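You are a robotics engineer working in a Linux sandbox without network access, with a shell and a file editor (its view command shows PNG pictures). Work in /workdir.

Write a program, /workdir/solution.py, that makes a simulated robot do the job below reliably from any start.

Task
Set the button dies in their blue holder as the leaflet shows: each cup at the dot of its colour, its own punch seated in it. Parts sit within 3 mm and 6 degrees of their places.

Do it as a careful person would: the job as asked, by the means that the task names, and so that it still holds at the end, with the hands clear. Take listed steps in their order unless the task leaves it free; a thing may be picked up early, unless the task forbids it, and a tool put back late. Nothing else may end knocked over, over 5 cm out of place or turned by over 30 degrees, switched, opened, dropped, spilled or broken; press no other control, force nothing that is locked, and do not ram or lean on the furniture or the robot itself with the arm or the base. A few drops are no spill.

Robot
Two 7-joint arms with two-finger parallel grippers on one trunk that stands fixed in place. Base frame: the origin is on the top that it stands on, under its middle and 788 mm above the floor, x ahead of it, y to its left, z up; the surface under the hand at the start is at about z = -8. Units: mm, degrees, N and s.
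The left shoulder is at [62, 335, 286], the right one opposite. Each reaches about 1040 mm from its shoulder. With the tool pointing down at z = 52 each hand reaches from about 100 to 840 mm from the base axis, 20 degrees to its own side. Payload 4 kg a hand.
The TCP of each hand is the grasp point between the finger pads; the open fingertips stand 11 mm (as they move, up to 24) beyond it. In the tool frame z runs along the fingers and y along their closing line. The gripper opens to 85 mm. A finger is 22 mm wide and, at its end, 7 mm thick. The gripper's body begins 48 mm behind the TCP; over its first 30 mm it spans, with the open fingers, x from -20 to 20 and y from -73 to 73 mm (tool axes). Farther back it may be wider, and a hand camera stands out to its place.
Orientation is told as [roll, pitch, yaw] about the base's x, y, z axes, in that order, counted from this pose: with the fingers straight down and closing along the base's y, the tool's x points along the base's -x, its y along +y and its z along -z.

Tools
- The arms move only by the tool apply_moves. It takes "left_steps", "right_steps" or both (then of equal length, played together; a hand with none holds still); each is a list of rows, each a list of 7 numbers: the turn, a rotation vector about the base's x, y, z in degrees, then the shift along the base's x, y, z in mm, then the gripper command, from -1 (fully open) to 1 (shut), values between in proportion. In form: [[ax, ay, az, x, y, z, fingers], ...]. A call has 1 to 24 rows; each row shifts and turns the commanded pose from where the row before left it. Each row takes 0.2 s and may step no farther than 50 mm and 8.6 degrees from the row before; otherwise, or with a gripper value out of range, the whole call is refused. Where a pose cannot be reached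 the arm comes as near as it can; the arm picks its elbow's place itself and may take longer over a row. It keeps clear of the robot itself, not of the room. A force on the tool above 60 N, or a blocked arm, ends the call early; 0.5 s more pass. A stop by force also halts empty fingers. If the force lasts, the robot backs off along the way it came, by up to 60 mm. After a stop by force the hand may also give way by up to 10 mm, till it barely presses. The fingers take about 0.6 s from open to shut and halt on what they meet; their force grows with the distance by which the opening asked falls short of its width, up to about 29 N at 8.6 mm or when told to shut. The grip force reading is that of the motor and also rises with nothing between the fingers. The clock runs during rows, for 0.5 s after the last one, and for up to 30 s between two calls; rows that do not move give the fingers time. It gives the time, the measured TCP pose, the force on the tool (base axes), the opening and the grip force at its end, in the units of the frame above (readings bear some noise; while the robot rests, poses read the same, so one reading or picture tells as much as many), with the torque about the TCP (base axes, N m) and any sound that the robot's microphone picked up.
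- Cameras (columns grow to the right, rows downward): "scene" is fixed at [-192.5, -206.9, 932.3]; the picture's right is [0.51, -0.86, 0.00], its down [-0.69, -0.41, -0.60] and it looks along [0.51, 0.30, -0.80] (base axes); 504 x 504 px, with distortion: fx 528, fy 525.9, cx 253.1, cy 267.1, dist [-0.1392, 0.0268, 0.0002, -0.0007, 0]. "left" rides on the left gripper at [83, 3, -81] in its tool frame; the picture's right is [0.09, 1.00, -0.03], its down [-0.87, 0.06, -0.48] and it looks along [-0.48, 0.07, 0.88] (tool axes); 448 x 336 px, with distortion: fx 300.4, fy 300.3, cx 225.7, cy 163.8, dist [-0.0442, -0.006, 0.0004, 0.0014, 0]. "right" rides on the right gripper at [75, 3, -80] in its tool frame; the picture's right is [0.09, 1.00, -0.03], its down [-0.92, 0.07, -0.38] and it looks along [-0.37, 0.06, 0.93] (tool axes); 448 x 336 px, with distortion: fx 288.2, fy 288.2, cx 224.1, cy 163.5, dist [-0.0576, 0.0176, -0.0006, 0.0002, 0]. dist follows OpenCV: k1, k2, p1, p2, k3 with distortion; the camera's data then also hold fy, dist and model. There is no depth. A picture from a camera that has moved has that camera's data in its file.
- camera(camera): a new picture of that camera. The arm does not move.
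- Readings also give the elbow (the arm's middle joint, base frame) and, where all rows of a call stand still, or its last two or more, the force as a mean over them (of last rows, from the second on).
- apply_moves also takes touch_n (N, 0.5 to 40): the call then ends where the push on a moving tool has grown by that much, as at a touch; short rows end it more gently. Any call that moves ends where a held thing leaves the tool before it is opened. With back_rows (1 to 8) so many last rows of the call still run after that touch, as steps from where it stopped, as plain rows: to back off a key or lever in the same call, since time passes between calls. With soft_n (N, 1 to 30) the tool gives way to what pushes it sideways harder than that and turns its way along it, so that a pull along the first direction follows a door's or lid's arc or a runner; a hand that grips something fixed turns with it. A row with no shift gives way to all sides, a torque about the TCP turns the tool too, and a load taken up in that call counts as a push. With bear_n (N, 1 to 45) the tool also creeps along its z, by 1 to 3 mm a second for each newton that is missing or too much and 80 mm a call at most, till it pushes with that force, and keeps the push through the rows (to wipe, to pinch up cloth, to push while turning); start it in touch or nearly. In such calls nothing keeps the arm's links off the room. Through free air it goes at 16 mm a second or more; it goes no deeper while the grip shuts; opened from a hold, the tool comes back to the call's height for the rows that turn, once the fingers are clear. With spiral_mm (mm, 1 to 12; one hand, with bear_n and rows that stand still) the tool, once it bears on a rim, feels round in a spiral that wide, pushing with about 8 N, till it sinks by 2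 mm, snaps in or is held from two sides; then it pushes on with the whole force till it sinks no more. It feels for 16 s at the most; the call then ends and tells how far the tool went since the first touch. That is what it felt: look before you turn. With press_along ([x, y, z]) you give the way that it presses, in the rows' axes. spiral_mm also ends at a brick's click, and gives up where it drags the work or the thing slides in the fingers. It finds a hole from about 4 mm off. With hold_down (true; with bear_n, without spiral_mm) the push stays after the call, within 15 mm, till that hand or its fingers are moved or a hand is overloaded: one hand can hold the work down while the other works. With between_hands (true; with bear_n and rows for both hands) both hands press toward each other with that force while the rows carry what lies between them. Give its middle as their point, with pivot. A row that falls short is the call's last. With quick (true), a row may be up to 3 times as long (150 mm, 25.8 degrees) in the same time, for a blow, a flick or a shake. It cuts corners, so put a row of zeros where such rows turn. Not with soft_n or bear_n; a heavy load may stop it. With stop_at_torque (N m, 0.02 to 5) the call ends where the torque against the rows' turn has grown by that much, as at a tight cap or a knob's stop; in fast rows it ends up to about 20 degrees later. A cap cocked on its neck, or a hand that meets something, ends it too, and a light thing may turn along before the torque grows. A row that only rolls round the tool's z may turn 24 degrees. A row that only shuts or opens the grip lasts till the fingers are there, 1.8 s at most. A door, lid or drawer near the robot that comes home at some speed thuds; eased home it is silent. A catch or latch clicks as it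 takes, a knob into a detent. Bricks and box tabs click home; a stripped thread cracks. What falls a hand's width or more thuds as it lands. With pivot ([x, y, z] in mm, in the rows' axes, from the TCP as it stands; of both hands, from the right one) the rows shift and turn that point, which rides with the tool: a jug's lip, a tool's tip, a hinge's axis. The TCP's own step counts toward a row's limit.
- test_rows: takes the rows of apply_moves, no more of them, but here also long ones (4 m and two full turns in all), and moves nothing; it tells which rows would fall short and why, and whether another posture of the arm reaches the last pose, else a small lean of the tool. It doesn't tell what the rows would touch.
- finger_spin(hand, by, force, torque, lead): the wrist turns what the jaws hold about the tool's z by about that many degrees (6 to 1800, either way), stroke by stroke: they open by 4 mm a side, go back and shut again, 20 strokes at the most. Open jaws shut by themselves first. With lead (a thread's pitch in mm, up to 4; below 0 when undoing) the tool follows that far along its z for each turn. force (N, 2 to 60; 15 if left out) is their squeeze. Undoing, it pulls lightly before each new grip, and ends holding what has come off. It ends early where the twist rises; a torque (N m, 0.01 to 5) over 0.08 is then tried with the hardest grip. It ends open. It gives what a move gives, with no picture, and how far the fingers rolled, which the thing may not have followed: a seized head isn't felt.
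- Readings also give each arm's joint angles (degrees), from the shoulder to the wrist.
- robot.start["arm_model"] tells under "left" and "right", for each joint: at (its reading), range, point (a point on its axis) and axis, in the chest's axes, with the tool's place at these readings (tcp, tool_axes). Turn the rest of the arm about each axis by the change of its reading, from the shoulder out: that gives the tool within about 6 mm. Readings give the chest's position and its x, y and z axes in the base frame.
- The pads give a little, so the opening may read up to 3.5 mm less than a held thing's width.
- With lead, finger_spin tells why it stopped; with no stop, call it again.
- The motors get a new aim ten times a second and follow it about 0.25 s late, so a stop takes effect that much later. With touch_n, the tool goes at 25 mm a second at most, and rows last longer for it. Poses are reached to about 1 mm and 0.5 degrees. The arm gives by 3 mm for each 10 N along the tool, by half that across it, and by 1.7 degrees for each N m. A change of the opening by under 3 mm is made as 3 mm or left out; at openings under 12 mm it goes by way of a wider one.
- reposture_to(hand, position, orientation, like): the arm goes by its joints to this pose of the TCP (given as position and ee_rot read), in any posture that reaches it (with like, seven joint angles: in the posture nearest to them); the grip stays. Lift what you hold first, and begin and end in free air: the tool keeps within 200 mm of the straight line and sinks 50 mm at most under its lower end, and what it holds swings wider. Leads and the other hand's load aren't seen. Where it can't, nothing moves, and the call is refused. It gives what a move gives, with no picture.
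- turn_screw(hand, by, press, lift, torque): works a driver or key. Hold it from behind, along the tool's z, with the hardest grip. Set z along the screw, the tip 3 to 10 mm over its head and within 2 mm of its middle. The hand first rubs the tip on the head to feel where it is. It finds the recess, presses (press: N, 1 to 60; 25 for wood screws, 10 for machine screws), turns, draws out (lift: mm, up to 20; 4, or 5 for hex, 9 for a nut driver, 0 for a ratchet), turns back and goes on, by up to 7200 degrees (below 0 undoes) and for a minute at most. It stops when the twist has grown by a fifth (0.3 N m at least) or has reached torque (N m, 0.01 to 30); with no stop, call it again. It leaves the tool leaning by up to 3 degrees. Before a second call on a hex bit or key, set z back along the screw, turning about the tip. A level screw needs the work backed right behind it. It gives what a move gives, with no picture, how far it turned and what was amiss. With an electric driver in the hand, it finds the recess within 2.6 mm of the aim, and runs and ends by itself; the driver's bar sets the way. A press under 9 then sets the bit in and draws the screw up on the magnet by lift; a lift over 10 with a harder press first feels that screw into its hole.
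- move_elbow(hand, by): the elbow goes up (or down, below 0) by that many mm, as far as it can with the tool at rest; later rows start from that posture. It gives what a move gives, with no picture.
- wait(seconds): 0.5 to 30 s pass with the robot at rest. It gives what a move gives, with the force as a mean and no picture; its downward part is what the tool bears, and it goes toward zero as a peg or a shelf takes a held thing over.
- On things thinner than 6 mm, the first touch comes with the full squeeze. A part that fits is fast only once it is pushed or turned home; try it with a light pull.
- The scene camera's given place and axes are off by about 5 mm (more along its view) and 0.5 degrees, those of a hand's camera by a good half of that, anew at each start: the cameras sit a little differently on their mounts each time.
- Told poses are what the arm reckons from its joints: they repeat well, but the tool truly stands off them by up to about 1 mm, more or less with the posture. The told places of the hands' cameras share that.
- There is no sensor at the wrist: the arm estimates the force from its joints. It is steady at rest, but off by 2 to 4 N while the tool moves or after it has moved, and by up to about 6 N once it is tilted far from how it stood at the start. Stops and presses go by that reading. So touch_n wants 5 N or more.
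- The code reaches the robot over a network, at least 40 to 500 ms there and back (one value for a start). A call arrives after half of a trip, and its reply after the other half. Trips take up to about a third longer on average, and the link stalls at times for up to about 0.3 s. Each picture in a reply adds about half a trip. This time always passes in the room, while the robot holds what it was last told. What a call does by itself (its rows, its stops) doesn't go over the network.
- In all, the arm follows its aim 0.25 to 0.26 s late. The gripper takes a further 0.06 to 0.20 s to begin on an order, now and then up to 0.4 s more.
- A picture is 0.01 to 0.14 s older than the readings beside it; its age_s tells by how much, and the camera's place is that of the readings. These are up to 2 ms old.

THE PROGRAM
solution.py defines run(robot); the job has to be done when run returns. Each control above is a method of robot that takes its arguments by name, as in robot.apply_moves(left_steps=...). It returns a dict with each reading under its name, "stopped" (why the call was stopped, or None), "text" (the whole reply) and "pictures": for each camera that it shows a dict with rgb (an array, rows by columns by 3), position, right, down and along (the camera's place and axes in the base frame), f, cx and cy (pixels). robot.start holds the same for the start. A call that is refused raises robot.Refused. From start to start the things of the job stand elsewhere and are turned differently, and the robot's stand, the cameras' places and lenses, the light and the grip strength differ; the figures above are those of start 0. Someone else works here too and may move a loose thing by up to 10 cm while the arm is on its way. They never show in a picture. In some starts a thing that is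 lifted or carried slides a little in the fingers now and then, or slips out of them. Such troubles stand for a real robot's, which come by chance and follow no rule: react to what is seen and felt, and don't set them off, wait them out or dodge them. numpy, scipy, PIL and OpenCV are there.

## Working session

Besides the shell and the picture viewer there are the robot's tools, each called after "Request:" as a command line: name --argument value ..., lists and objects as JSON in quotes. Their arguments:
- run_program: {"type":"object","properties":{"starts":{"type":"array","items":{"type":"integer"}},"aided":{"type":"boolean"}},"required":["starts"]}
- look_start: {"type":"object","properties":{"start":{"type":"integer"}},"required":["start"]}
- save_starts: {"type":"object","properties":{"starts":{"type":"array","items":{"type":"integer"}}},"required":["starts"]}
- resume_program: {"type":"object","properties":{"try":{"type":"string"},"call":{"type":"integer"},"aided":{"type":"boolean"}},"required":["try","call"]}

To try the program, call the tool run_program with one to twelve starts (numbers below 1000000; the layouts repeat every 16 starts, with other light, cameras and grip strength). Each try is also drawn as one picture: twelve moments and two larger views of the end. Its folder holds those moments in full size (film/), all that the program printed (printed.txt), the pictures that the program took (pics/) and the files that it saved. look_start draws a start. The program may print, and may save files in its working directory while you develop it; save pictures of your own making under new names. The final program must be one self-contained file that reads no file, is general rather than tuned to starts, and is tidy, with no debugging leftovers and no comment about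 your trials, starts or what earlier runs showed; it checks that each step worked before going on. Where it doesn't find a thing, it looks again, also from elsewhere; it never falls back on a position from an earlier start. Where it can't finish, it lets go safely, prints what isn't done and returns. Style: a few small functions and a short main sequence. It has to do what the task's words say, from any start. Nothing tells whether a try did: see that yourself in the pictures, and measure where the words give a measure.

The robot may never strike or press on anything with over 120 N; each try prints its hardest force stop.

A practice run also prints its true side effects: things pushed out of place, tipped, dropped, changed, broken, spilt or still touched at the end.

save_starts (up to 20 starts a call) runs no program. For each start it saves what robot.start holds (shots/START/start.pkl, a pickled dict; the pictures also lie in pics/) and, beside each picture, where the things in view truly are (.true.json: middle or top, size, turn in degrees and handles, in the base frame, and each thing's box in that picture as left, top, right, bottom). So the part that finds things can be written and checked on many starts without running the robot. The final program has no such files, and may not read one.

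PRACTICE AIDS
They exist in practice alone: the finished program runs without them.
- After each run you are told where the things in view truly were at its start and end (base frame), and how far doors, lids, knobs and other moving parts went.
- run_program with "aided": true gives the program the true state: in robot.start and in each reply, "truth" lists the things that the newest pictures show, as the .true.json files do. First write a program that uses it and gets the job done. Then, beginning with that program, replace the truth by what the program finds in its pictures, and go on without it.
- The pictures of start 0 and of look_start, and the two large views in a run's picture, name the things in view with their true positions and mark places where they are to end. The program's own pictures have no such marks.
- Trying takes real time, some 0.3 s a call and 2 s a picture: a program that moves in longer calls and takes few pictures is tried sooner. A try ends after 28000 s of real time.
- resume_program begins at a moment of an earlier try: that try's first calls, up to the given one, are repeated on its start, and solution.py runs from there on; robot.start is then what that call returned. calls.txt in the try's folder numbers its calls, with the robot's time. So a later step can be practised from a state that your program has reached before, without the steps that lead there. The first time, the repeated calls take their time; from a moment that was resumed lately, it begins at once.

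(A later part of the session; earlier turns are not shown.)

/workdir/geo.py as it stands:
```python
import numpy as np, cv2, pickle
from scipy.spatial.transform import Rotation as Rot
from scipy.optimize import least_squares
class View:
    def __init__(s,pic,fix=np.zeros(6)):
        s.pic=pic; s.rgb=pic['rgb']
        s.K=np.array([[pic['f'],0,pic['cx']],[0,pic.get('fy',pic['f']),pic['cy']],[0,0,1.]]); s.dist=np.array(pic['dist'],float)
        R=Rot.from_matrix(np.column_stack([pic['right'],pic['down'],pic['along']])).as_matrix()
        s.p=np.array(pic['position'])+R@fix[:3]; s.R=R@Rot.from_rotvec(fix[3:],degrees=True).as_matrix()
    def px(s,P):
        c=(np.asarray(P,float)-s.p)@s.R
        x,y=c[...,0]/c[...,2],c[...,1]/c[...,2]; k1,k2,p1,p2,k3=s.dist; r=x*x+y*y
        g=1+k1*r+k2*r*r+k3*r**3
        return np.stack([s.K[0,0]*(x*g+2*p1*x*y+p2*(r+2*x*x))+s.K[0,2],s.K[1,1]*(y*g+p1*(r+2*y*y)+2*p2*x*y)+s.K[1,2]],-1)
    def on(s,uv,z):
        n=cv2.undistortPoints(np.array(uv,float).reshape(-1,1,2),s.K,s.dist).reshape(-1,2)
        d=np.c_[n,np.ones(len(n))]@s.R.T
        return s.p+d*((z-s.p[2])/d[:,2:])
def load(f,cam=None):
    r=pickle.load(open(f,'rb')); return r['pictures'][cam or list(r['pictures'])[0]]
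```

View /workdir/v/a.jpg

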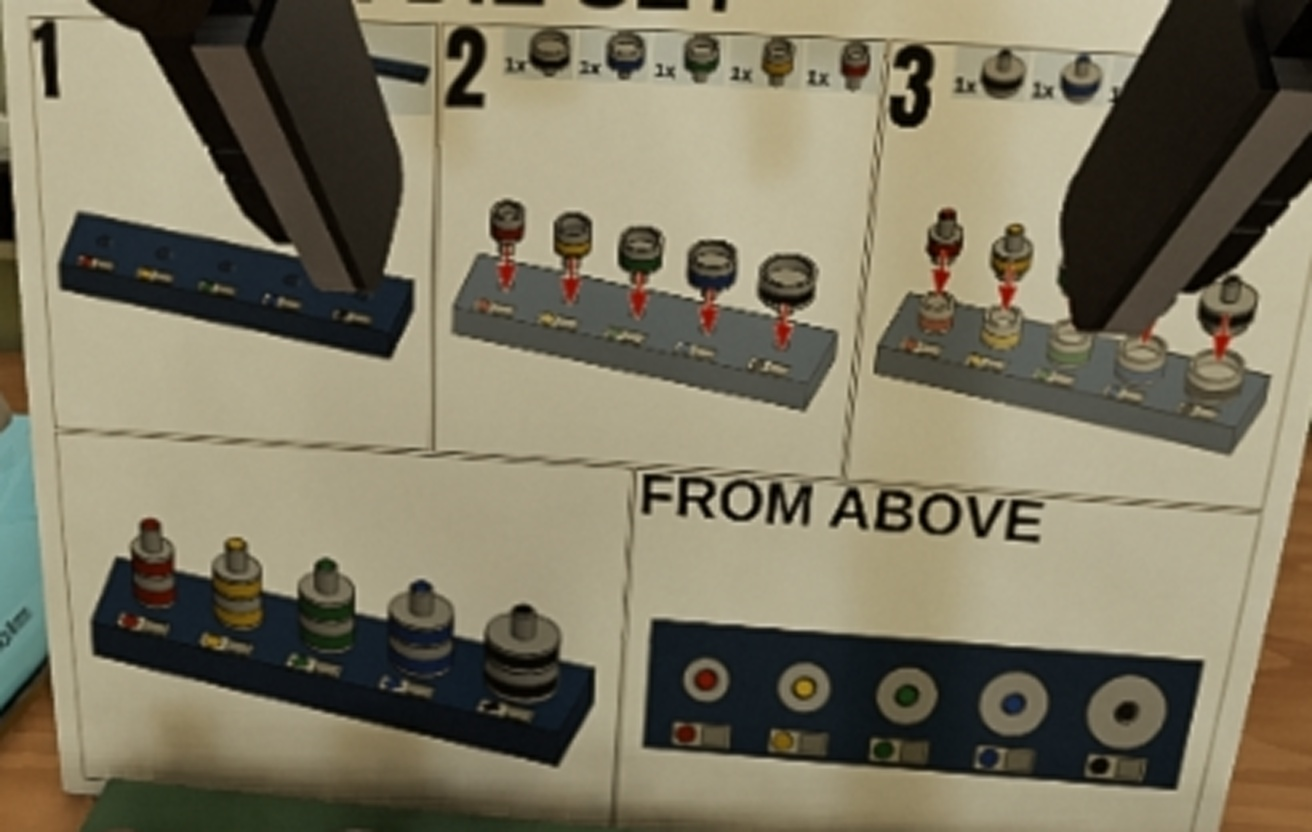

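```bash
cd /workdir; cat > lib.py <<'E'
import numpy as np, pickle
from scipy.spatial.transform import Rotation as Rot
DOWN=np.diag([-1.,1,-1])
def att(yaw,pitch=0,roll=0): return Rot.from_euler('xyz',[roll,pitch,yaw],degrees=True)
class Arm:
    def __init__(s,robot,side):
        s.robot=robot;s.side=side;s.grip=-1;s.r=robot.start
        s.base=np.array(robot.start['arm_model'][side]['point'][0][:2]); s.sign=1 if side=='right' else -1
    @property
    def p(s): return np.array(s.r[s.side+'_position'],float)
    @property
    def R(s): return Rot.from_euler('xyz',s.r[s.side+'_ee_rot'],degrees=True)
    def az(s,p): return np.degrees(np.arctan2(p[1]-s.base[1],p[0]-s.base[0]))
    def unwrap(s,yaw,p): return s.az(p)+(yaw-s.az(p))%360
    def say(s,t=''):
        r=s.r;k=s.side
        print(t,k[0],'t',r['clock'],'p',r[k+'_position'],r[k+'_ee_rot'],'F',r[k+'_force'],'o',r[k+'_opening'],r[k+'_gripper_force'],'J',[int(j) for j in r[k+'_joint angles']],r['stopped'] or '')
    def rows(s,rows,**kw):
        s.r=s.robot.apply_moves(**{s.side+'_steps':[[float(x) for x in r] for r in rows]},**kw); return s.r
    def go(s,p,yaw=None,tilt=0,step=45,**kw):
        p=np.array(p,float); r0=np.array(s.r[s.side+'_ee_rot'],float); r0[2]=s.unwrap(r0[2],s.p)
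        r1=np.array([0,tilt,s.unwrap(yaw,p)]) if yaw is not None else r0
        d=p-s.p
        n=int(max(1,np.ceil(np.linalg.norm(d)/step),np.ceil(np.linalg.norm(r1-r0)/8.3)))
        A=Rot.from_euler('xyz',np.linspace(r0,r1,n+1),degrees=True)
        rows=[[*w,*(d/n),s.grip] for w in (A[1:]*A[:-1].inv()).as_rotvec(degrees=True)]
        for i in range(0,n,24):
            s.rows(rows[i:i+24],**kw)
            if s.r['stopped']:break
        s.say('go %s'%np.round(p,1))
    def post(s,p,yaw):
        az=s.az(p)
        s.r=s.robot.reposture_to(hand=s.side,position=list(map(float,p)),orientation=[0,0,(yaw+180)%360-180],like=[s.sign*az,25,0,85,0,70,s.sign*(s.unwrap(yaw,p)-az-180)]); s.say('post')
    def jaw(s,mm):
        s.grip=float(np.clip(1-2*mm/85,-1,1)); s.rows([[0]*6+[s.grip]]); s.say('jaw %s'%mm)
    def pic(s,name,cam=None):
        cam=cam or s.side
        r=s.robot.camera(camera=cam); s.r=r
        pickle.dump(r,open(name+'.pkl','wb'))
        return r
def truth(r): return {t['name']:t for t in (r['truth']['things'] if isinstance(r['truth'],dict) else r['truth'])}
E
cat lib.py > solution.py; cat >> solution.py <<'E'
def run(robot):
    L=Arm(robot,'left');R=Arm(robot,'right')
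    T=truth(robot.start)
    H=np.array(T['die holder']['centre']); H[2]=0
    L.post([330,560,300],180)
    R.post(H+[0,0,200],270)
    for i,(d,yaw,tilt) in enumerate([((-70,20,170),270,0),((60,20,170),270,0),((0,0,110),270,0),((0,-50,150),270,20),((0,70,170),270,-20),((0,0,150),180,0),((0,0,150),360,0)]):
        R.go(H+d,yaw,tilt); R.pic('cal%d'%i)
    hole=np.array([323.8,-9.6,0])
    C=np.array(T['green cup die']['centre']);C[2]=0
    R.grip=1-2*50/85
    R.go(C+[0,0,110],258); R.pic('pre'); R.go(C+[0,0,61.5],258);R.go(C+[0,0,61.5],258);R.go(C+[0,0,61.5],258); R.pic('around')
    R.jaw(0); R.pic('grip'); R.go(C+[0,0,110],258,step=15); R.pic('lift')
    R.go(hole+[0,0,110],258); R.pic('hover')
    for dx,dy in [(0,0),(1,0),(2,0),(-1,0),(-2,0),(0,1),(0,2),(0,-1),(0,-2)]:
        R.go(hole+[dx,dy,88],258);R.go(hole+[dx,dy,87],258); R.go(hole+[dx,dy,64],258,step=2,touch_n=6); R.go([*R.p[:2],88],258,step=12)
    R.go(hole+[2,1,83],258); R.pic('low')
    R.rows([[0]*6+[1]]*2,bear_n=8,spiral_mm=5); R.say('spiral'); print(R.r['text'][:400])
    R.pic('in'); R.jaw(42); R.go([*R.p[:2],110],258); R.pic('done'); print(truth(R.r)['green cup die'])
    R.go([330,-300,250],220); R.go([330,-560,300],180)
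    L.go([330,200,250],150)
    P=np.array(T['green punch die']['centre']);P[2]=0
    L.grip=1-2*30/85
    L.go(P+[0,0,150],78); L.go(P+[0,0,110],78); L.pic('ppre'); L.go(P+[0,0,65],78);L.go(P+[0,0,65],78); L.jaw(0); L.pic('pgrip')
    L.go(P+[0,0,125],78,step=15); L.go(hole+[0,0,125],78); L.pic('phover'); L.pic('pscene','scene')
    for dx,dy in [(0,0),(1,0),(2,0),(-1,0),(-2,0),(0,1),(0,2),(0,-1),(0,-2)]:
        L.go(hole+[dx,dy,112],78);L.go(hole+[dx,dy,111],78); L.go(hole+[dx,dy,92],78,step=2,touch_n=6); L.go([*L.p[:2],112],78,step=12)
    L.go(hole+[2,1,108],78); L.pic('plow')
    L.rows([[0]*6+[1]]*2,bear_n=8,spiral_mm=5); L.say('spiral'); print(L.r['text'][:400])
    L.pic('pin'); L.jaw(30); L.go([*L.p[:2],150],78); L.pic('pdone')
E
```

```text
(no output)
```

Request:
run_program --starts '[0]' --aided true

```text
start 0: the program crashed; ended at 18 s after 4 calls; force stops 0; side effects: none; picture: runs/004_start0/film.png
truly, at the start (base frame, mm): red cup die middle [421.0, 223.0, 35.0], turned -102.0 degrees; red punch die middle [338.0, -202.0, 34.0], turned 94.0 degrees; yellow cup die middle [275.0, 201.0, 33.0], turned -97.0 degrees; yellow punch die middle [193.0, -187.0, 34.0], turned 129.0 degrees; green cup die middle [359.0, 201.0, 35.0], turned 157.0 degrees; green punch die middle [290.0, -232.0, 34.0], turned 36.0 degrees; blue cup die middle [308.0, 247.0, 35.0], turned 48.0 degrees; blue punch die middle [311.0, -291.0, 34.0], turned 46.0 degrees; black cup die middle [406.0, 152.0, 35.0], turned -78.0 degrees; black punch die middle [209.0, -249.0, 34.0], turned -39.0 degrees; die set leaflet middle [536.0, 51.0, 125.0], turned -102.0 degrees; die holder middle [317.0, -14.0, 27.0], turned -102.0 degrees; green work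 board middle [312.0, -13.0, 12.0], turned -102.0 degrees; starch bottle trigger middle [555.0, -189.0, 172.0], turned to -0.0 degrees (shut 0.0, open 20.0); iron heat dial middle [531.0, 359.0, 71.0], turned to 0.0 degrees (shut 0.0, open 270.0); coat button middle [408.0, 594.0, -1.0], turned -91.0 degrees
truly, at the end (base frame, mm): red cup die middle [421.0, 223.0, 35.0], turned -102.0 degrees; red punch die middle [338.0, -202.0, 34.0], turned 94.0 degrees; yellow cup die middle [275.0, 201.0, 33.0], turned -97.0 degrees; yellow punch die middle [193.0, -187.0, 34.0], turned 129.0 degrees; green cup die middle [359.0, 201.0, 35.0], turned 157.0 degrees; green punch die middle [290.0, -232.0, 34.0], turned 36.0 degrees; blue cup die middle [308.0, 247.0, 35.0], turned 48.0 degrees; blue punch die middle [311.0, -291.0, 34.0], turned 46.0 degrees; black cup die middle [406.0, 152.0, 35.0], turned -78.0 degrees; black punch die middle [209.0, -249.0, 34.0], turned -39.0 degrees; die holder middle [317.0, -14.0, 27.0], turned -102.0 degrees; green work board middle [312.0, -13.0, 12.0], turned -102.0 degrees; die set leaflet middle [536.0, 51.0, 125.0], turned -102.0 degrees; coat button middle [408.0, 594.0, -1.0], turned -91.0 degrees; orange t-shirt middle [199.0, 492.0, 25.0], its own corners (two of the hem, then the upper outer ends) [[265.0, 424.0, -6.0], [89.0, 440.0, -3.0], [132.0, 501.0, -7.0], [220.0, 490.0, -7.0]], the middle of its top edge [139.0, 522.0, -6.0], 18% lying open; button dish middle [426.0, 607.0, 6.0], turned 168.0 degrees
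truly, parts that move: starch bottle trigger turns from 0 (shut) to 20 (open) degrees: -0 at the start, -0 to -0 on the way, -0 at the end; iron heat dial turns from 0 (shut) to 270 (open) degrees: 0 at the start, 0 to 0 on the way, 0 at the end
post l t 10.2 p [330.4, 560.2, 300.1] [0.2, -0.1, -180.0] F [-3.5, -1.4, 0.5] o 85.3 0.1 J [-49, 8, -10, 99, 1, 72, 39] 
post r t 16.2 p [316.9, -14.0, 199.7] [0.0, -0.1, -90.1] F [0.8, 1.4, -1.2] o 85.3 0.1 J [41, 20, -12, 102, 5, 57, 34] 
go [247.   6. 170.] r t 17.4 p [246.3, 5.9, 170.1] [0.1, -0.2, -90.0] F [0.1, 0.8, -0.4] o 85.3 0.1 J [50, 20, -13, 109, 6, 50, 22] 
Traceback (most recent call last):
  File "solution.py", line 49, in run
    R.go(H+d,yaw,tilt); R.pic('cal%d'%i)
    ~~~~^^^^^^^^^^^^^^
  File "solution.py", line 21, in go
    p=np.array(p,float); r0=np.array(s.r[s.side+'_ee_rot'],float); r0[2]=s.unwrap(r0[2],s.p)
                                     ~~~^^^^^^^^^^^^^^^^^^
KeyError: 'right_ee_rot'
```

```bash
cd /workdir; python3 -c "
import pickle;d=pickle.load(open('runs/004_start0/cal0.pkl','rb'));print(d.keys(),d['text'])"
sed -i 's/r=s.robot.camera(camera=cam); s.r=r/r=s.robot.camera(camera=cam); r["pose"]=(s.p,s.r[s.side+"_ee_rot"],s.r[s.side+"_opening"]); s.last=r/; s/truth(R.r)/truth(R.last)/' lib.py solution.py
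```

```text
dict_keys(['stopped', 'text', 'taken', 'truth', 'pictures']) taken
```

Request:
run_program --starts '[0]' --aided true

```text
start 0: the program ran to its end; ended at 192 s after 128 calls; force stops 0; side effects: none; picture: runs/005_start0/film.png
truly, at the start (base frame, mm): red cup die middle [421.0, 223.0, 35.0], turned -102.0 degrees; red punch die middle [338.0, -202.0, 34.0], turned 94.0 degrees; yellow cup die middle [275.0, 201.0, 33.0], turned -97.0 degrees; yellow punch die middle [193.0, -187.0, 34.0], turned 129.0 degrees; green cup die middle [359.0, 201.0, 35.0], turned 157.0 degrees; green punch die middle [290.0, -232.0, 34.0], turned 36.0 degrees; blue cup die middle [308.0, 247.0, 35.0], turned 48.0 degrees; blue punch die middle [311.0, -291.0, 34.0], turned 46.0 degrees; black cup die middle [406.0, 152.0, 35.0], turned -78.0 degrees; black punch die middle [209.0, -249.0, 34.0], turned -39.0 degrees; die set leaflet middle [536.0, 51.0, 125.0], turned -102.0 degrees; die holder middle [317.0, -14.0, 27.0], turned -102.0 degrees; green work board middle [312.0, -13.0, 12.0], turned -102.0 degrees; starch bottle trigger middle [555.0, -189.0, 172.0], turned to -0.0 degrees (shut 0.0, open 20.0); iron heat dial middle [531.0, 359.0, 71.0], turned to 0.0 degrees (shut 0.0, open 270.0); coat button middle [408.0, 594.0, -1.0], turned -91.0 degrees
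truly, at the end (base frame, mm): red cup die middle [421.0, 223.0, 35.0], turned -102.0 degrees; red punch die middle [338.0, -202.0, 34.0], turned 94.0 degrees; yellow cup die middle [275.0, 201.0, 33.0], turned -97.0 degrees; yellow punch die middle [193.0, -187.0, 34.0], turned 129.0 degrees; green cup die middle [323.0, -10.0, 40.0], turned 156.0 degrees; green punch die middle [324.0, -9.0, 67.0], turned 36.0 degrees; blue cup die middle [309.0, 247.0, 35.0], turned 48.0 degrees; blue punch die middle [311.0, -291.0, 34.0], turned 46.0 degrees; black cup die middle [406.0, 152.0, 35.0], turned -78.0 degrees; black punch die middle [209.0, -249.0, 34.0], turned -39.0 degrees; die holder middle [317.0, -14.0, 27.0], turned -102.0 degrees; green work board middle [312.0, -13.0, 12.0], turned -102.0 degrees; presser foot lever middle [287.0, -625.0, 178.0], turned to 48.0 degrees (shut 0.0, open 50.0); die set leaflet middle [536.0, 51.0, 125.0], turned -102.0 degrees; bobbin winder start key middle [408.0, -479.0, 35.0], slid to -0.0 (shut 0.0, open 2.0); bobbin winder spindle middle [441.0, -517.0, 36.0], turned to -0.0 degrees (shut 0.0, open 360.0)
truly, parts that move: starch bottle trigger turns from 0 (shut) to 20 (open) degrees: -0 at the start, -0 to -0 on the way, -0 at the end; iron heat dial turns from 0 (shut) to 270 (open) degrees: 0 at the start, 0 to 0 on the way, 0 at the end; presser foot lever turns from 0 (shut) to 50 (open) degrees: 48 at the start, 48 to 48 on the way, 48 at the end; bobbin winder start key slides from 0 (shut) to 2 (open) mm: -0 at the start, -0 to -0 on the way, -0 at the end; bobbin winder spindle turns from 0 (shut) to 360 (open) degrees: -0 at the start, -0 to -0 on the way, -0 at the end
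 13] 
go [323.8 -10.6 112. ] l t 172.8 p [323.7, -10.7, 111.3] [0.0, -0.1, 77.7] F [-2.8, 0.0, -0.2] o 11.3 28.9 J [19, 41, -51, 104, 39, 53, 13] 
go [323.8 -10.6 111. ] l t 173.8 p [323.8, -10.2, 111.6] [-0.2, 0.2, 78.1] F [-2.9, -0.1, -0.3] o 11.3 28.9 J [19, 41, -50, 104, 39, 53, 13] 
go [323.8 -10.6  92. ] l t 176.5 p [323.3, -10.0, 98.4] [-0.1, 0.1, 78.1] F [-0.8, -1.6, 2.6] o 11.3 28.9 J [20, 42, -49, 105, 41, 51, 12] stopped in row 9 (left hand): the force on the tool changed by as much as was asked; the commanded pose now lies on the row's line, as far along as the tool got
go [323.3 -10.  112. ] l t 177.7 p [323.8, -10.0, 111.9] [-0.2, 0.2, 78.1] F [-0.4, -1.5, -1.1] o 11.3 28.2 J [19, 41, -50, 104, 39, 53, 13] 
go [323.8 -11.6 112. ] l t 178.7 p [323.3, -12.4, 111.8] [0.2, -0.2, 78.0] F [-1.5, -0.7, -2.3] o 11.3 29.0 J [20, 41, -50, 104, 39, 54, 13] 
go [323.8 -11.6 111. ] l t 179.8 p [324.4, -11.8, 111.5] [0.2, -0.2, 78.1] F [-0.9, -2.1, -0.4] o 11.3 29.2 J [19, 41, -50, 104, 39, 54, 13] 
go [323.8 -11.6  92. ] l t 182.3 p [323.1, -10.5, 98.5] [-0.1, 0.1, 77.6] F [-0.6, -1.8, 4.0] o 11.3 28.5 J [20, 42, -49, 105, 40, 51, 13] stopped in row 9 (left hand): the force on the tool changed by as much as was asked; the commanded pose now lies on the row's line, as far along as the tool got
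go [323.1 -10.5 112. ] l t 183.5 p [323.7, -11.3, 112.5] [0.0, 0.1, 78.1] F [-1.5, -1.6, -0.5] o 11.3 28.8 J [19, 41, -50, 104, 39, 53, 13] 
go [325.8  -8.6 108. ] l t 184.5 p [325.9, -9.0, 107.3] [0.1, 0.1, 78.1] F [-3.3, 0.1, 1.2] o 11.3 28.6 J [19, 41, -50, 104, 39, 52, 14] 
spiral l t 188.8 p [323.7, -8.7, 98.4] [0.4, 0.6, 78.0] F [-1.0, -0.3, 2.2] o 11.3 29.0 J [19, 42, -49, 105, 40, 51, 13] stopped in row 2 (left hand): it sank and bears again, or is held from two sides; the commanded pose is now the measured one
clock: 188.8
left_position: [323.7, -8.7, 98.4]
left_ee_rot: [0.4, 0.6, 78.0]
left_force: [-1.0, -0.3, 2.2]
left_mean force: [-2.47, -0.81, 6.25]
left_ft_torque: [0.05, -0.01, -0.1]
left_opening: 11.3
left_gripper_force: 29.0
left_joint angles: [19.6, 42.3, -49.5, 105.7, 40.2, 51.0, 13.7]
left_elbow: [325.9, 243.1, 599.8]
right_position: [330.9, -559.5, 298.9]
right_ee_rot: [0.1, -0.1, 179.9]
righ
jaw 30 l t 190.5 p [323.6, -8.8, 98.4] [0.4, 0.6, 78.0] F [-0.4, 0.4, 2.1] o 30.4 0.1 J [19, 42, -49, 105, 40, 51, 13] 
go [323.6  -8.8 150. ] l t 191.7 p [323.9, -9.1, 151.0] [0.0, 0.3, 78.0] F [-2.8, -1.9, -0.9] o 30.4 0.0 J [17, 37, -53, 102, 35, 58, 17]
```

```bash
cd /workdir; D=runs/005_start0; grep -E "^(go|jaw|post|spiral|\{)" $D/printed.txt | sed 's/stopped in row \([0-9]*\).*/STOP\1/' | grep -v -E " 88\. ?\]| 112\. ?\]" | cut -c1-170; python3 - <<'E'
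from geo import *
ims=[load(f'runs/005_start0/{n}.pkl')['rgb'][...,::-1] for n in 'pre around grip lift hover low in done ppre pgrip phover plow pin pdone cal3 cal5'.split()]
cv2.imwrite('v/a.jpg',np.vstack([np.hstack(ims[i:i+4]) for i in range(0,16,4)]))
E
```

```text
post l t 10.2 p [330.4, 560.2, 300.1] [0.2, -0.1, -180.0] F [-3.5, -1.4, 0.5] o 85.3 0.1 J [-49, 8, -10, 99, 1, 72, 39] 
post r t 16.2 p [316.9, -14.0, 199.7] [0.0, -0.1, -90.1] F [0.8, 1.4, -1.2] o 85.3 0.1 J [41, 20, -12, 102, 5, 57, 34] 
go [247.   6. 170.] r t 17.4 p [246.3, 5.9, 170.1] [0.1, -0.2, -90.0] F [0.1, 0.8, -0.4] o 85.3 0.1 J [50, 20, -13, 109, 6, 50, 22] 
go [377.   6. 170.] r t 19.5 p [378.6, 5.5, 169.8] [-0.2, 0.4, -89.9] F [-1.1, 0.3, -0.9] o 85.3 0.1 J [37, 29, -12, 95, 6, 56, 37] 
go [317. -14. 110.] r t 21.1 p [316.0, -13.7, 110.3] [0.1, -0.1, -90.0] F [0.8, 0.7, -1.3] o 85.3 0.0 J [42, 29, -11, 110, 8, 41, 30] 
go [317. -64. 150.] r t 23.3 p [318.4, -64.4, 150.2] [0.0, 20.1, -89.9] F [0.6, 1.1, -1.4] o 85.3 0.0 J [5, 18, -32, 126, -13, 26, 66] 
go [317.  56. 170.] r t 25.9 p [315.8, 57.0, 170.3] [0.0, -20.1, -90.1] F [0.4, 0.2, -0.8] o 85.3 0.1 J [64, 40, 3, 76, 7, 80, 26] 
go [317. -14. 150.] r t 29.8 p [317.1, -14.3, 149.6] [0.1, -0.1, 179.9] F [-0.2, 1.7, -2.0] o 85.3 0.1 J [67, 25, 23, 108, -12, 49, -37] 
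go [317. -14. 150.] r t 35.5 p [316.9, -14.4, 150.1] [-0.1, 0.1, 0.3] F [-0.6, 0.7, -1.8] o 85.3 0.0 J [34, 26, -22, 106, 13, 49, 116] 
go [359. 201. 110.] r t 39.4 p [357.9, 201.7, 109.7] [0.0, -0.3, -102.2] F [0.3, -0.6, -0.5] o 49.9 0.2 J [63, 50, 6, 64, -5, 65, 20] 
go [359.  201.   61.5] r t 41.2 p [359.7, 200.6, 61.2] [0.2, 0.1, -102.1] F [0.1, 0.7, -0.8] o 50.5 0.1 J [63, 53, 5, 67, -5, 58, 20] 
go [359.  201.   61.5] r t 42.3 p [358.9, 201.6, 61.7] [0.2, 0.1, -102.0] F [0.3, 0.1, -1.3] o 50.5 0.0 J [63, 53, 5, 67, -5, 58, 20] 
go [359.  201.   61.5] r t 43.3 p [359.7, 200.6, 61.3] [-0.6, 0.1, -102.1] F [0.2, 0.0, -1.3] o 49.9 0.1 J [62, 54, 5, 67, -5, 59, 21] 
jaw 0 r t 45.6 p [359.6, 200.6, 61.2] [-0.5, 0.1, -102.0] F [0.3, -0.1, -1.3] o 29.3 28.7 J [62, 54, 5, 67, -5, 59, 21] 
go [359. 201. 110.] r t 47.7 p [358.9, 200.6, 110.4] [0.0, 0.0, -101.6] F [-0.2, 1.3, -2.6] o 29.3 28.7 J [62, 50, 5, 64, -4, 64, 20] 
go [323.8  -9.6 110. ] r t 50.7 p [324.0, -8.4, 109.7] [0.4, 0.0, -102.0] F [-0.4, 0.7, -2.0] o 29.3 29.1 J [54, 29, 5, 109, -3, 41, 30] 
go [323.8  -9.6  87. ] r t 53.9 p [323.7, -9.4, 87.6] [-0.3, 0.0, -102.0] F [-0.4, 1.8, -2.3] o 29.3 28.7 J [53, 31, 4, 110, -4, 38, 32] 
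go [323.8  -9.6  64. ] r t 55.9 p [323.3, -9.9, 80.5] [0.0, 0.0, -102.1] F [-1.0, 2.4, -1.4] o 29.3 28.5 J [53, 32, 4, 110, -4, 37, 31] STOP6
go [324.8  -9.6  87. ] r t 58.9 p [324.4, -9.1, 87.7] [0.1, 0.0, -102.0] F [-0.5, 0.7, -2.5] o 29.3 28.3 J [53, 31, 4, 110, -4, 38, 31] 
go [324.8  -9.6  64. ] r t 60.9 p [323.3, -9.6, 80.5] [0.0, 0.0, -102.1] F [-1.4, 0.6, -1.5] o 29.3 29.4 J [53, 32, 4, 110, -4, 37, 31] STOP6
go [325.8  -9.6  87. ] r t 64.0 p [325.7, -9.6, 87.0] [0.1, 0.0, -102.1] F [0.3, 0.4, -1.8] o 29.3 29.0 J [53, 31, 4, 110, -3, 38, 31] 
go [325.8  -9.6  64. ] r t 65.9 p [325.7, -9.5, 81.8] [0.1, 0.0, -102.1] F [0.0, 0.7, -0.2] o 29.3 29.0 J [53, 32, 4, 110, -3, 37, 31] STOP6
go [322.8  -9.6  87. ] r t 68.9 p [322.5, -10.1, 87.5] [0.1, 0.0, -102.1] F [0.6, 1.2, -2.0] o 29.3 28.8 J [53, 31, 4, 110, -3, 38, 31] 
go [322.8  -9.6  64. ] r t 72.2 p [323.1, -10.0, 66.7] [-0.3, 0.3, -101.6] F [0.4, 0.4, 1.3] o 29.3 29.2 J [52, 33, 3, 111, -4, 34, 32] STOP12
go [321.8  -9.6  87. ] r t 75.5 p [322.6, -9.1, 87.0] [0.0, -0.1, -102.1] F [-0.3, 0.1, -1.8] o 29.3 29.1 J [53, 31, 4, 110, -3, 38, 30] 
go [321.8  -9.6  64. ] r t 77.2 p [321.3, -8.9, 81.8] [0.0, -0.1, -102.1] F [0.5, 0.2, 0.7] o 29.3 29.0 J [53, 32, 4, 110, -3, 37, 30] STOP5
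go [323.8  -8.6  87. ] r t 80.2 p [322.9, -8.4, 87.4] [0.0, -0.1, -102.1] F [0.1, 0.4, -2.2] o 29.3 29.0 J [53, 31, 4, 110, -3, 38, 30] 
go [323.8  -8.6  64. ] r t 82.1 p [324.6, -8.1, 81.7] [-0.3, 0.3, -102.1] F [-0.4, 0.7, 0.1] o 29.3 29.1 J [52, 32, 3, 110, -3, 37, 31] STOP5
go [323.8  -7.6  87. ] r t 85.2 p [323.6, -7.3, 86.9] [0.1, -0.1, -101.6] F [-0.2, -0.1, -1.6] o 29.3 28.6 J [53, 31, 3, 110, -3, 38, 30] 
go [323.8  -7.6  64. ] r t 87.1 p [323.5, -7.0, 81.8] [0.0, -0.1, -101.6] F [-0.5, -0.5, -0.2] o 29.3 28.9 J [53, 32, 3, 110, -3, 37, 30] STOP6
go [323.8 -10.6  87. ] r t 90.2 p [323.3, -11.3, 86.2] [0.0, -0.1, -102.1] F [0.3, 0.5, -1.5] o 29.3 28.4 J [52, 31, 3, 110, -3, 38, 30] 
go [323.8 -10.6  64. ] r t 93.6 p [323.5, -9.9, 66.7] [0.0, -0.1, -102.1] F [0.5, 0.2, 0.8] o 29.3 28.6 J [52, 34, 3, 111, -3, 34, 30] STOP12
go [323.8 -11.6  87. ] r t 96.8 p [323.9, -11.7, 87.2] [-0.1, -0.3, -102.2] F [-0.4, -0.1, -1.8] o 29.3 28.7 J [52, 31, 3, 110, -2, 38, 30] 
go [323.8 -11.6  64. ] r t 100.2 p [323.5, -10.9, 66.8] [-0.3, 0.1, -101.6] F [-1.2, 1.2, 0.4] o 29.3 28.8 J [51, 34, 2, 111, -3, 34, 31] STOP12
go [325.8  -8.6  83. ] r t 102.5 p [325.1, -7.6, 82.5] [-0.1, -0.3, -101.8] F [0.6, 0.3, -0.5] o 29.3 28.5 J [52, 32, 2, 109, -2, 38, 30] 
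spiral r t 108.7 p [323.4, -10.2, 66.7] [-0.3, 0.1, -101.8] F [-0.9, 1.4, -0.2] o 29.3 29.2 J [51, 34, 2, 111, -2, 34, 30] STOP2
jaw 42 r t 110.5 p [323.4, -10.2, 66.6] [-0.3, 0.1, -101.8] F [-0.7, 1.5, -0.5] o 42.3 0.1 J [51, 34, 2, 111, -2, 34, 30] 
go [323.4 -10.2 110. ] r t 111.7 p [323.6, -9.4, 110.1] [0.1, 0.0, -101.8] F [-0.6, 0.4, -1.6] o 42.3 0.1 J [52, 29, 2, 109, -1, 41, 29] 
{'name': 'green cup die', 'centre': [323.0, -9.0, 40.0], 'size': [29.0, 29.0, 34.0], 'yaw': 158.0, 'tilt': 0, 'foot_top_z': [23.0, 57.0]}
go [ 330. -300.  250.] r t 114.7 p [329.7, -300.4, 250.5] [-0.3, 0.0, -140.1] F [-0.1, 2.2, -1.5] o 42.3 0.1 J [25, -1, 19, 119, 0, 62, 33] 
go [ 330. -560.  300.] r t 117.5 p [331.0, -559.5, 298.9] [0.1, -0.1, 179.9] F [-0.7, 0.8, -0.2] o 42.3 0.0 J [1, 8, 48, 101, -6, 73, 48] 
go [330. 200. 250.] l t 120.8 p [330.7, 201.4, 249.9] [-0.1, -0.1, 150.3] F [-2.4, -1.6, 1.5] o 85.3 0.1 J [-12, 5, -40, 113, 3, 62, 0] 
go [ 290. -232.  150.] l t 124.5 p [290.3, -231.9, 150.3] [0.0, 0.2, 77.8] F [-1.9, -0.2, 1.1] o 29.9 0.1 J [48, 56, -48, 61, 39, 77, 11] 
go [ 290. -232.  110.] l t 126.2 p [288.8, -232.3, 110.0] [0.0, 0.1, 77.8] F [-0.4, -0.9, 1.2] o 29.9 0.0 J [48, 58, -46, 64, 40, 72, 10] 
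go [ 290. -232.   65.] l t 127.9 p [290.3, -232.9, 64.0] [0.3, -0.1, 78.3] F [-2.4, -1.4, 1.6] o 29.9 0.1 J [48, 61, -44, 65, 41, 68, 9] 
go [ 290. -232.   65.] l t 128.9 p [290.1, -231.6, 65.7] [-0.3, -0.1, 77.9] F [-2.4, -2.3, 1.2] o 29.9 0.1 J [48, 61, -44, 66, 42, 67, 9] 
jaw 0 l t 130.2 p [289.8, -231.8, 65.3] [-0.2, -0.1, 78.0] F [-2.3, -2.1, 0.7] o 11.3 28.3 J [48, 61, -44, 66, 42, 67, 9] 
go [ 290. -232.  125.] l t 132.2 p [289.4, -231.4, 125.7] [-0.2, -0.1, 78.0] F [-0.1, -0.7, -0.3] o 11.3 28.9 J [48, 57, -47, 63, 40, 74, 10] 
go [323.8  -9.6 125. ] l t 134.1 p [324.0, -9.8, 125.4] [0.0, 0.1, 77.7] F [-1.7, -0.9, -0.9] o 11.3 28.7 J [18, 40, -52, 103, 38, 55, 14] 
go [323.8  -9.6 111. ] l t 137.0 p [323.6, -9.0, 111.1] [0.1, 0.0, 78.2] F [-0.6, -1.9, -0.9] o 11.3 28.8 J [19, 41, -51, 104, 40, 53, 13] 
go [323.8  -9.6  92. ] l t 139.8 p [323.4, -9.9, 98.6] [0.1, -0.1, 77.7] F [-2.3, -1.1, 1.1] o 11.3 29.3 J [19, 43, -51, 105, 42, 52, 11] STOP10
go [324.8  -9.6 111. ] l t 143.1 p [325.2, -10.1, 110.7] [-0.3, 0.3, 77.7] F [-1.5, -1.3, 0.1] o 11.3 29.3 J [18, 42, -52, 104, 40, 53, 13] 
go [324.8  -9.6  92. ] l t 144.9 p [325.4, -10.3, 107.1] [0.0, 0.0, 77.7] F [-0.8, -1.5, 1.2] o 11.3 29.0 J [19, 42, -51, 104, 41, 53, 13] STOP5
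go [325.8  -9.6 111. ] l t 148.0 p [326.0, -9.2, 110.8] [-0.3, 0.3, 77.7] F [-1.8, -2.3, -1.7] o 11.3 28.2 J [18, 41, -51, 105, 40, 53, 13] 
go [325.8  -9.6  92. ] l t 149.6 p [325.9, -9.3, 107.0] [-0.3, 0.3, 77.7] F [-1.8, -1.2, 1.7] o 11.3 28.8 J [18, 42, -51, 105, 41, 53, 13] STOP4
go [322.8  -9.6 111. ] l t 152.6 p [322.3, -9.9, 110.9] [0.1, -0.1, 77.7] F [-1.1, -0.3, 0.4] o 11.3 28.5 J [19, 41, -51, 104, 40, 54, 13] 
go [322.8  -9.6  92. ] l t 155.2 p [322.7, -10.0, 98.6] [0.1, -0.1, 77.7] F [-2.0, -1.0, 3.1] o 11.3 29.1 J [20, 43, -50, 105, 41, 52, 12] STOP9
go [321.8  -9.6 111. ] l t 158.4 p [321.3, -10.0, 110.6] [-0.3, -0.4, 77.7] F [-0.9, 0.4, -1.3] o 11.3 29.0 J [20, 41, -51, 104, 40, 53, 12] 
go [321.8  -9.6  92. ] l t 160.9 p [322.3, -10.4, 98.5] [0.0, 0.0, 77.7] F [-2.2, 0.5, 2.1] o 11.3 28.3 J [20, 42, -50, 105, 41, 52, 12] STOP8
go [323.8  -8.6 111. ] l t 164.2 p [324.3, -9.5, 111.1] [0.0, 0.0, 78.2] F [-1.7, -0.3, -2.2] o 11.3 29.5 J [19, 41, -51, 104, 39, 53, 13] 
go [323.8  -8.6  92. ] l t 165.8 p [324.8, -8.7, 106.9] [0.0, 0.0, 78.2] F [-2.7, -0.9, 0.7] o 11.3 28.0 J [19, 42, -50, 104, 40, 53, 13] STOP4
go [323.8  -7.6 111. ] l t 168.8 p [323.5, -6.8, 111.0] [0.0, -0.1, 78.2] F [-0.1, -1.3, 0.2] o 11.3 28.9 J [19, 41, -51, 105, 39, 53, 13] 
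go [323.8  -7.6  92. ] l t 170.8 p [323.5, -8.1, 107.1] [0.0, 0.0, 78.2] F [-2.1, -2.0, 1.9] o 11.3 28.8 J [19, 41, -50, 105, 40, 52, 13] STOP6
go [323.8 -10.6 111. ] l t 173.8 p [323.8, -10.2, 111.6] [-0.2, 0.2, 78.1] F [-2.9, -0.1, -0.3] o 11.3 28.9 J [19, 41, -50, 104, 39, 53, 13] 
go [323.8 -10.6  92. ] l t 176.5 p [323.3, -10.0, 98.4] [-0.1, 0.1, 78.1] F [-0.8, -1.6, 2.6] o 11.3 28.9 J [20, 42, -49, 105, 41, 51, 12] STOP9
go [323.8 -11.6 111. ] l t 179.8 p [324.4, -11.8, 111.5] [0.2, -0.2, 78.1] F [-0.9, -2.1, -0.4] o 11.3 29.2 J [19, 41, -50, 104, 39, 54, 13] 
go [323.8 -11.6  92. ] l t 182.3 p [323.1, -10.5, 98.5] [-0.1, 0.1, 77.6] F [-0.6, -1.8, 4.0] o 11.3 28.5 J [20, 42, -49, 105, 40, 51, 13] STOP9
go [325.8  -8.6 108. ] l t 184.5 p [325.9, -9.0, 107.3] [0.1, 0.1, 78.1] F [-3.3, 0.1, 1.2] o 11.3 28.6 J [19, 41, -50, 104, 39, 52, 14] 
spiral l t 188.8 p [323.7, -8.7, 98.4] [0.4, 0.6, 78.0] F [-1.0, -0.3, 2.2] o 11.3 29.0 J [19, 42, -49, 105, 40, 51, 13] STOP2
jaw 30 l t 190.5 p [323.6, -8.8, 98.4] [0.4, 0.6, 78.0] F [-0.4, 0.4, 2.1] o 30.4 0.1 J [19, 42, -49, 105, 40, 51, 13] 
go [323.6  -8.8 150. ] l t 191.7 p [323.9, -9.1, 151.0] [0.0, 0.3, 78.0] F [-2.8, -1.9, -0.9] o 30.4 0.0 J [17, 37, -53, 102, 35, 58, 17] 
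```

View /workdir/v/a.jpg

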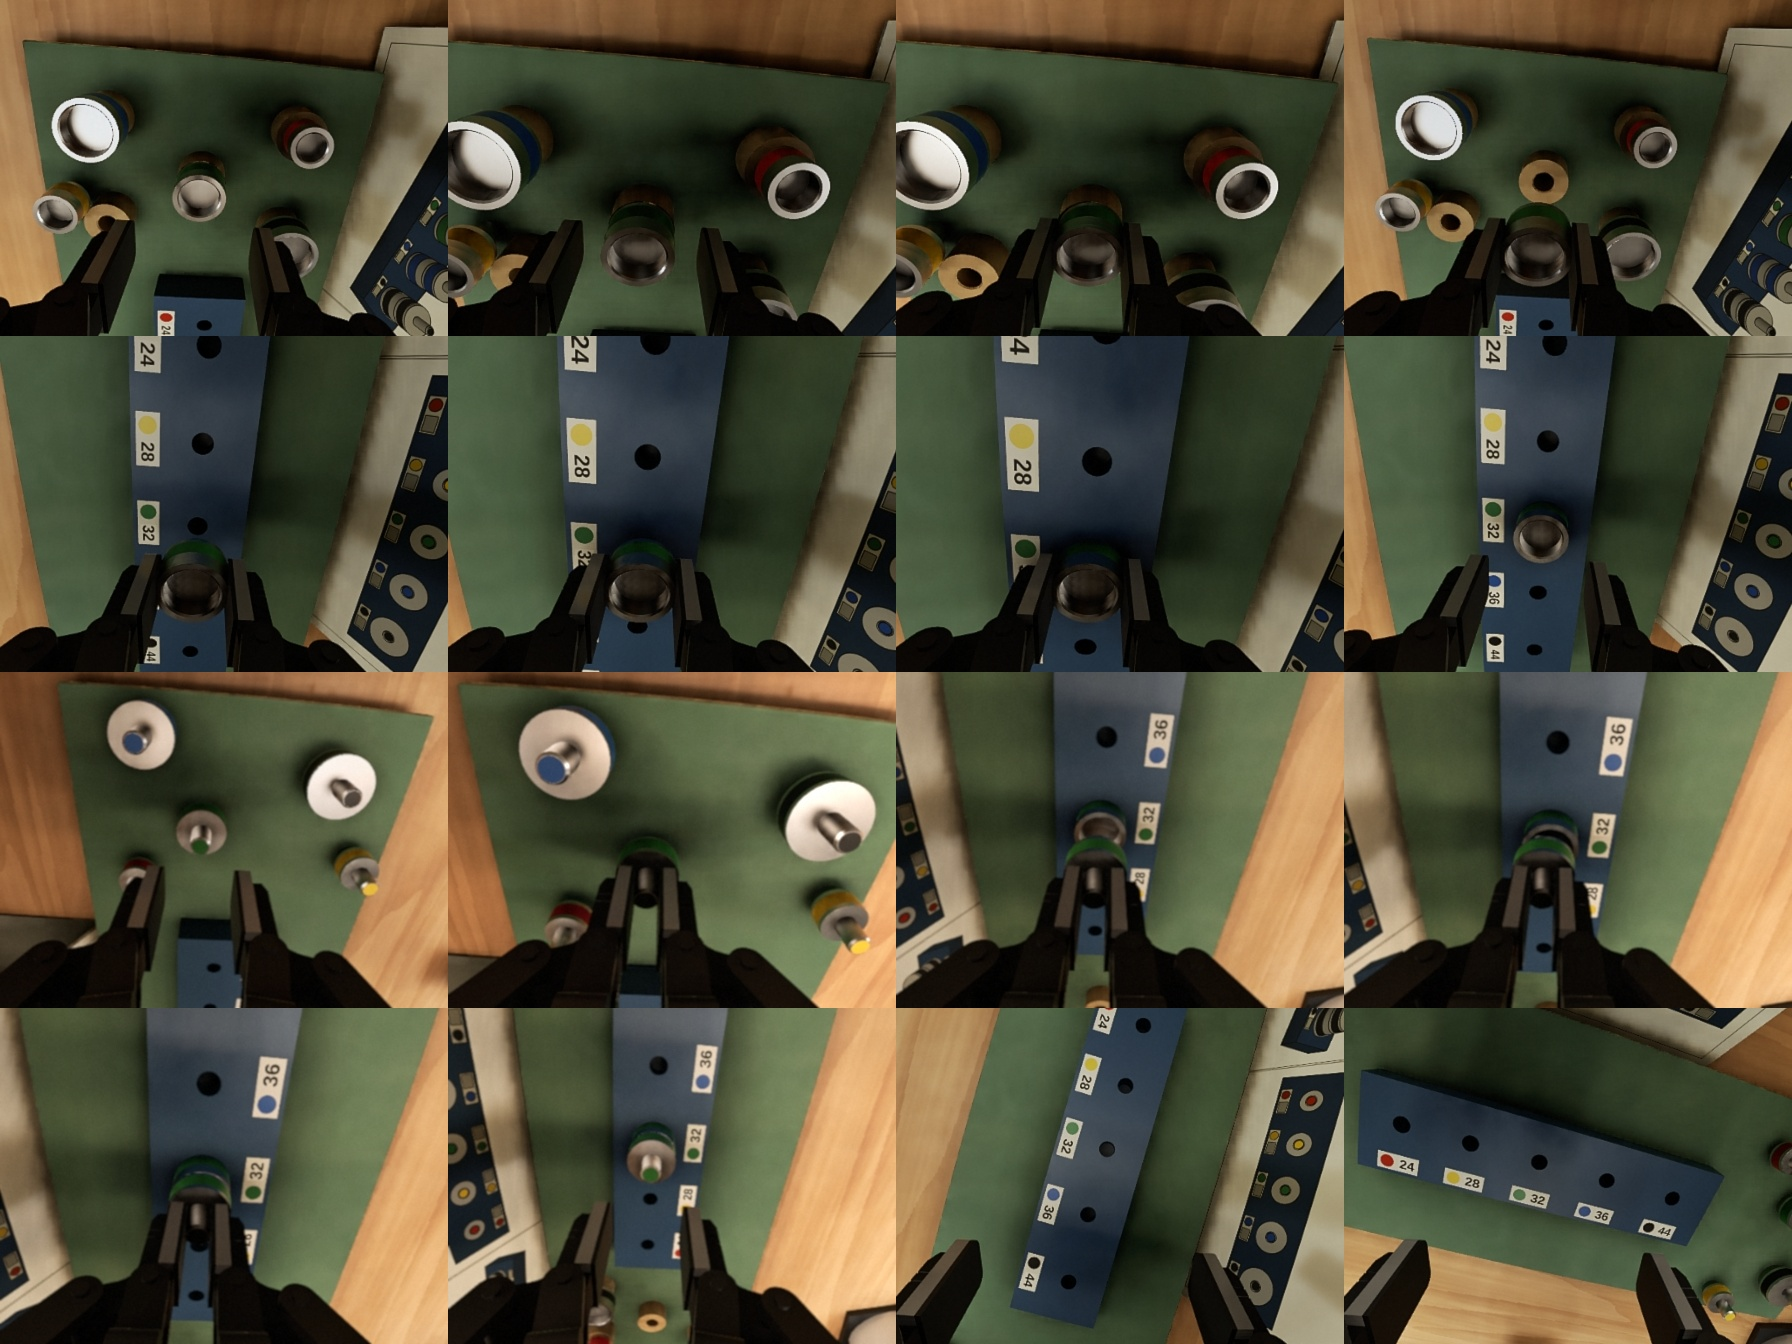

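```bash
cd /workdir; cat > t2.py <<'E'
from geo import *
from scipy.ndimage import map_coordinates as mc
np.set_printoptions(suppress=True,precision=2,linewidth=150)
pics=[load(f'runs/005_start0/cal{n}.pkl') for n in range(7)]
a=np.radians(-12);ex=np.array([np.cos(a),np.sin(a),0]);ey=np.array([-np.sin(a),np.cos(a),0])
H=np.array([317,-14,38.])
def ortho(v,c,z,half,res):
    i,j=np.mgrid[-half[0]:half[0]:res,-half[1]:half[1]:res]
    P=np.array([c[0],c[1],z])-i[...,None]*ex-j[...,None]*ey
    return cv2.remap(v.rgb,v.px(P).astype('f4'),None,cv2.INTER_CUBIC)
def circ(v,c,r):
    c=c.copy()
    for it in range(4):
        t=np.linspace(0,2*np.pi,40,endpoint=False);n=np.c_[np.cos(t),np.sin(t),0*t];rr=np.arange(-4,4.01,.1)*(1 if it<2 else .4)+r
        q=v.px(c+n[:,None]*rr[None,:,None]);g=np.diff(mc(v.rgb[...,2].astype(float),[q[...,1],q[...,0]],order=1),axis=1).clip(0)**2
        e=(g*(rr[1:]+rr[:-1])/2).sum(1)/(g.sum(1)+1e-9)
        s=least_squares(lambda x:n[:,:2]@x[:2]+x[2]-e,[0,0,r],loss='cauchy',f_scale=.5).x;c[:2]+=s[:2]
    return c,s[2]
along=np.array([102,55,6,-45,-99])
P0=np.vstack([H+5.5*ex+along[:,None]*ey,H-19*ex+(along[:,None]+6.5)*ey])
obs=[]
for p in pics:
    v=View(p,np.array([2,-3,0,0,0,0.]));f=[circ(v,P,5) for P in P0];obs.append(v.px([c for c,r in f]));print(np.array([r for c,r in f]))
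obs=np.array(obs);ok=((obs>14)&(obs<[434,322])).all(2)
def fit(ids,pts):
    def res(x):
        P=np.c_[x[7:].reshape(-1,2),np.full(len(pts),x[6])]
        return np.concatenate([((View(pics[i],x[:6]).px(P)-obs[i][pts])[ok[i][pts]]).ravel()/.3 for i in ids]+[x[:3]/3,x[3:6]/.3])
    r=least_squares(res,np.r_[np.zeros(6),38,P0[pts,:2].ravel()],loss='soft_l1')
    print(ids,r.x[:7],np.median(abs(r.fun))*.3,np.sqrt(np.diag(np.linalg.inv(r.jac.T@r.jac)))[:7]);return r.x
for ids in ([0,1,3,4,5,6],[3,4,5,6],[2,3,4,5,6],[0,1,3,4,6]): fit(ids,list(range(5,10)))
fit(range(7),list(range(5)))
x=fit(range(7),list(range(10)));P=np.c_[x[7:].reshape(-1,2),np.zeros(10)]-H;print(P@ex,P@ey,P[2]+H)
fix=x[:6];np.save('fix0.npy',fix)
o=ortho(View(pics[6],fix),H,x[6],(40,140),.2)
# unrolled sides of cups and punches
def side(v,c,r):
    d=v.p[:2]-c;t0=np.arctan2(d[1],d[0]);z,t=np.meshgrid(np.arange(60,10,-.2),np.linspace(-1.3,1.3,200)+t0,indexing='ij')
    im=cv2.remap(v.rgb,v.px(np.stack([c[0]+r*np.cos(t),c[1]+r*np.sin(t),z],-1)).astype('f4'),None,cv2.INTER_CUBIC)
    im=(255*(im/255.)**.6).astype('u1');im[::25,:12]=255;return im
vp=View(load('runs/005_start0/pre.pkl'),fix);va=View(load('runs/005_start0/around.pkl'),fix);v1=View(load('runs/003_start0/rp1.pkl'),fix);v2=View(load('runs/005_start0/cal4.pkl'),fix)
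S=np.hstack([side(vp,np.array([359,201]),14.7),side(va,np.array([359,201]),14.7),side(va,np.array([421,223]),11.3),side(v1,np.array([290,-232]),14.7),side(v1,np.array([338,-202]),11.3),side(View(pics[0],fix),np.array([193,-187]),12.8),side(View(pics[2],fix),np.array([338,-202]),11.3)])
cv2.imwrite('v/a.jpg',np.vstack([o,S])[...,::-1])
E
python3 t2.py
```

```text
[5.75 5.75 5.71 5.62 5.56 4.59 4.6  4.56 4.53 4.44]
[5.72 5.67 5.64 5.57 5.56 4.55 4.59 4.56 4.5  4.01]
[5.58 5.74 5.76 5.68 5.64 0.   4.61 4.58 4.57 4.43]
[5.65 5.72 5.8  5.72 5.69 4.49 4.6  4.55 4.56 4.53]
[5.74 5.68 5.55 5.54 5.42 4.59 4.61 4.53 4.45 4.44]
[5.7  5.71 5.71 5.72 5.69 4.52 4.59 4.57 4.53 4.47]
[5.68 5.68 5.7  5.69 5.67 4.5  4.55 4.58 4.56 4.49]
[0, 1, 3, 4, 5, 6] [ 2.68 -2.34 -3.23  0.02 -0.14  0.01 39.08] 0.10381481463035414 [0.41 0.42 0.47 0.11 0.1  0.07 0.31]
[3, 4, 5, 6] [ 1.81 -2.12  0.31  0.15  0.03 -0.13 38.53] 0.06550325515085831 [0.57 0.49 2.41 0.14 0.13 0.21 0.44]
[2, 3, 4, 5, 6] [ 2.09 -2.46 -1.54  0.03 -0.01 -0.11 38.82] 0.06387070202602274 [0.42 0.36 1.26 0.1  0.1  0.2  0.32]
[0, 1, 3, 4, 6] [ 2.62 -2.45 -3.31 -0.03 -0.15 -0.01 39.15] 0.09020001471115792 [0.48 0.46 0.46 0.12 0.12 0.08 0.3 ]
range(0, 7) [ 2.67 -2.94 -2.9  -0.12 -0.14 -0.05 38.51] 0.11666718941573628 [0.3  0.32 0.44 0.08 0.07 0.07 0.29]
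range(0, 7) [ 2.71 -2.87 -3.06 -0.11 -0.15 -0.02 38.8 ] 0.10999887482049076 [0.21 0.24 0.32 0.06 0.05 0.05 0.21]
[  5.95   5.72   5.46   5.19   4.91 -22.88 -23.11 -23.38 -23.66 -23.89] [102.09  54.8    5.65 -45.4  -99.27 109.9   62.53  13.26 -37.83 -91.9 ] [323.51  -9.61   0.  ]
```

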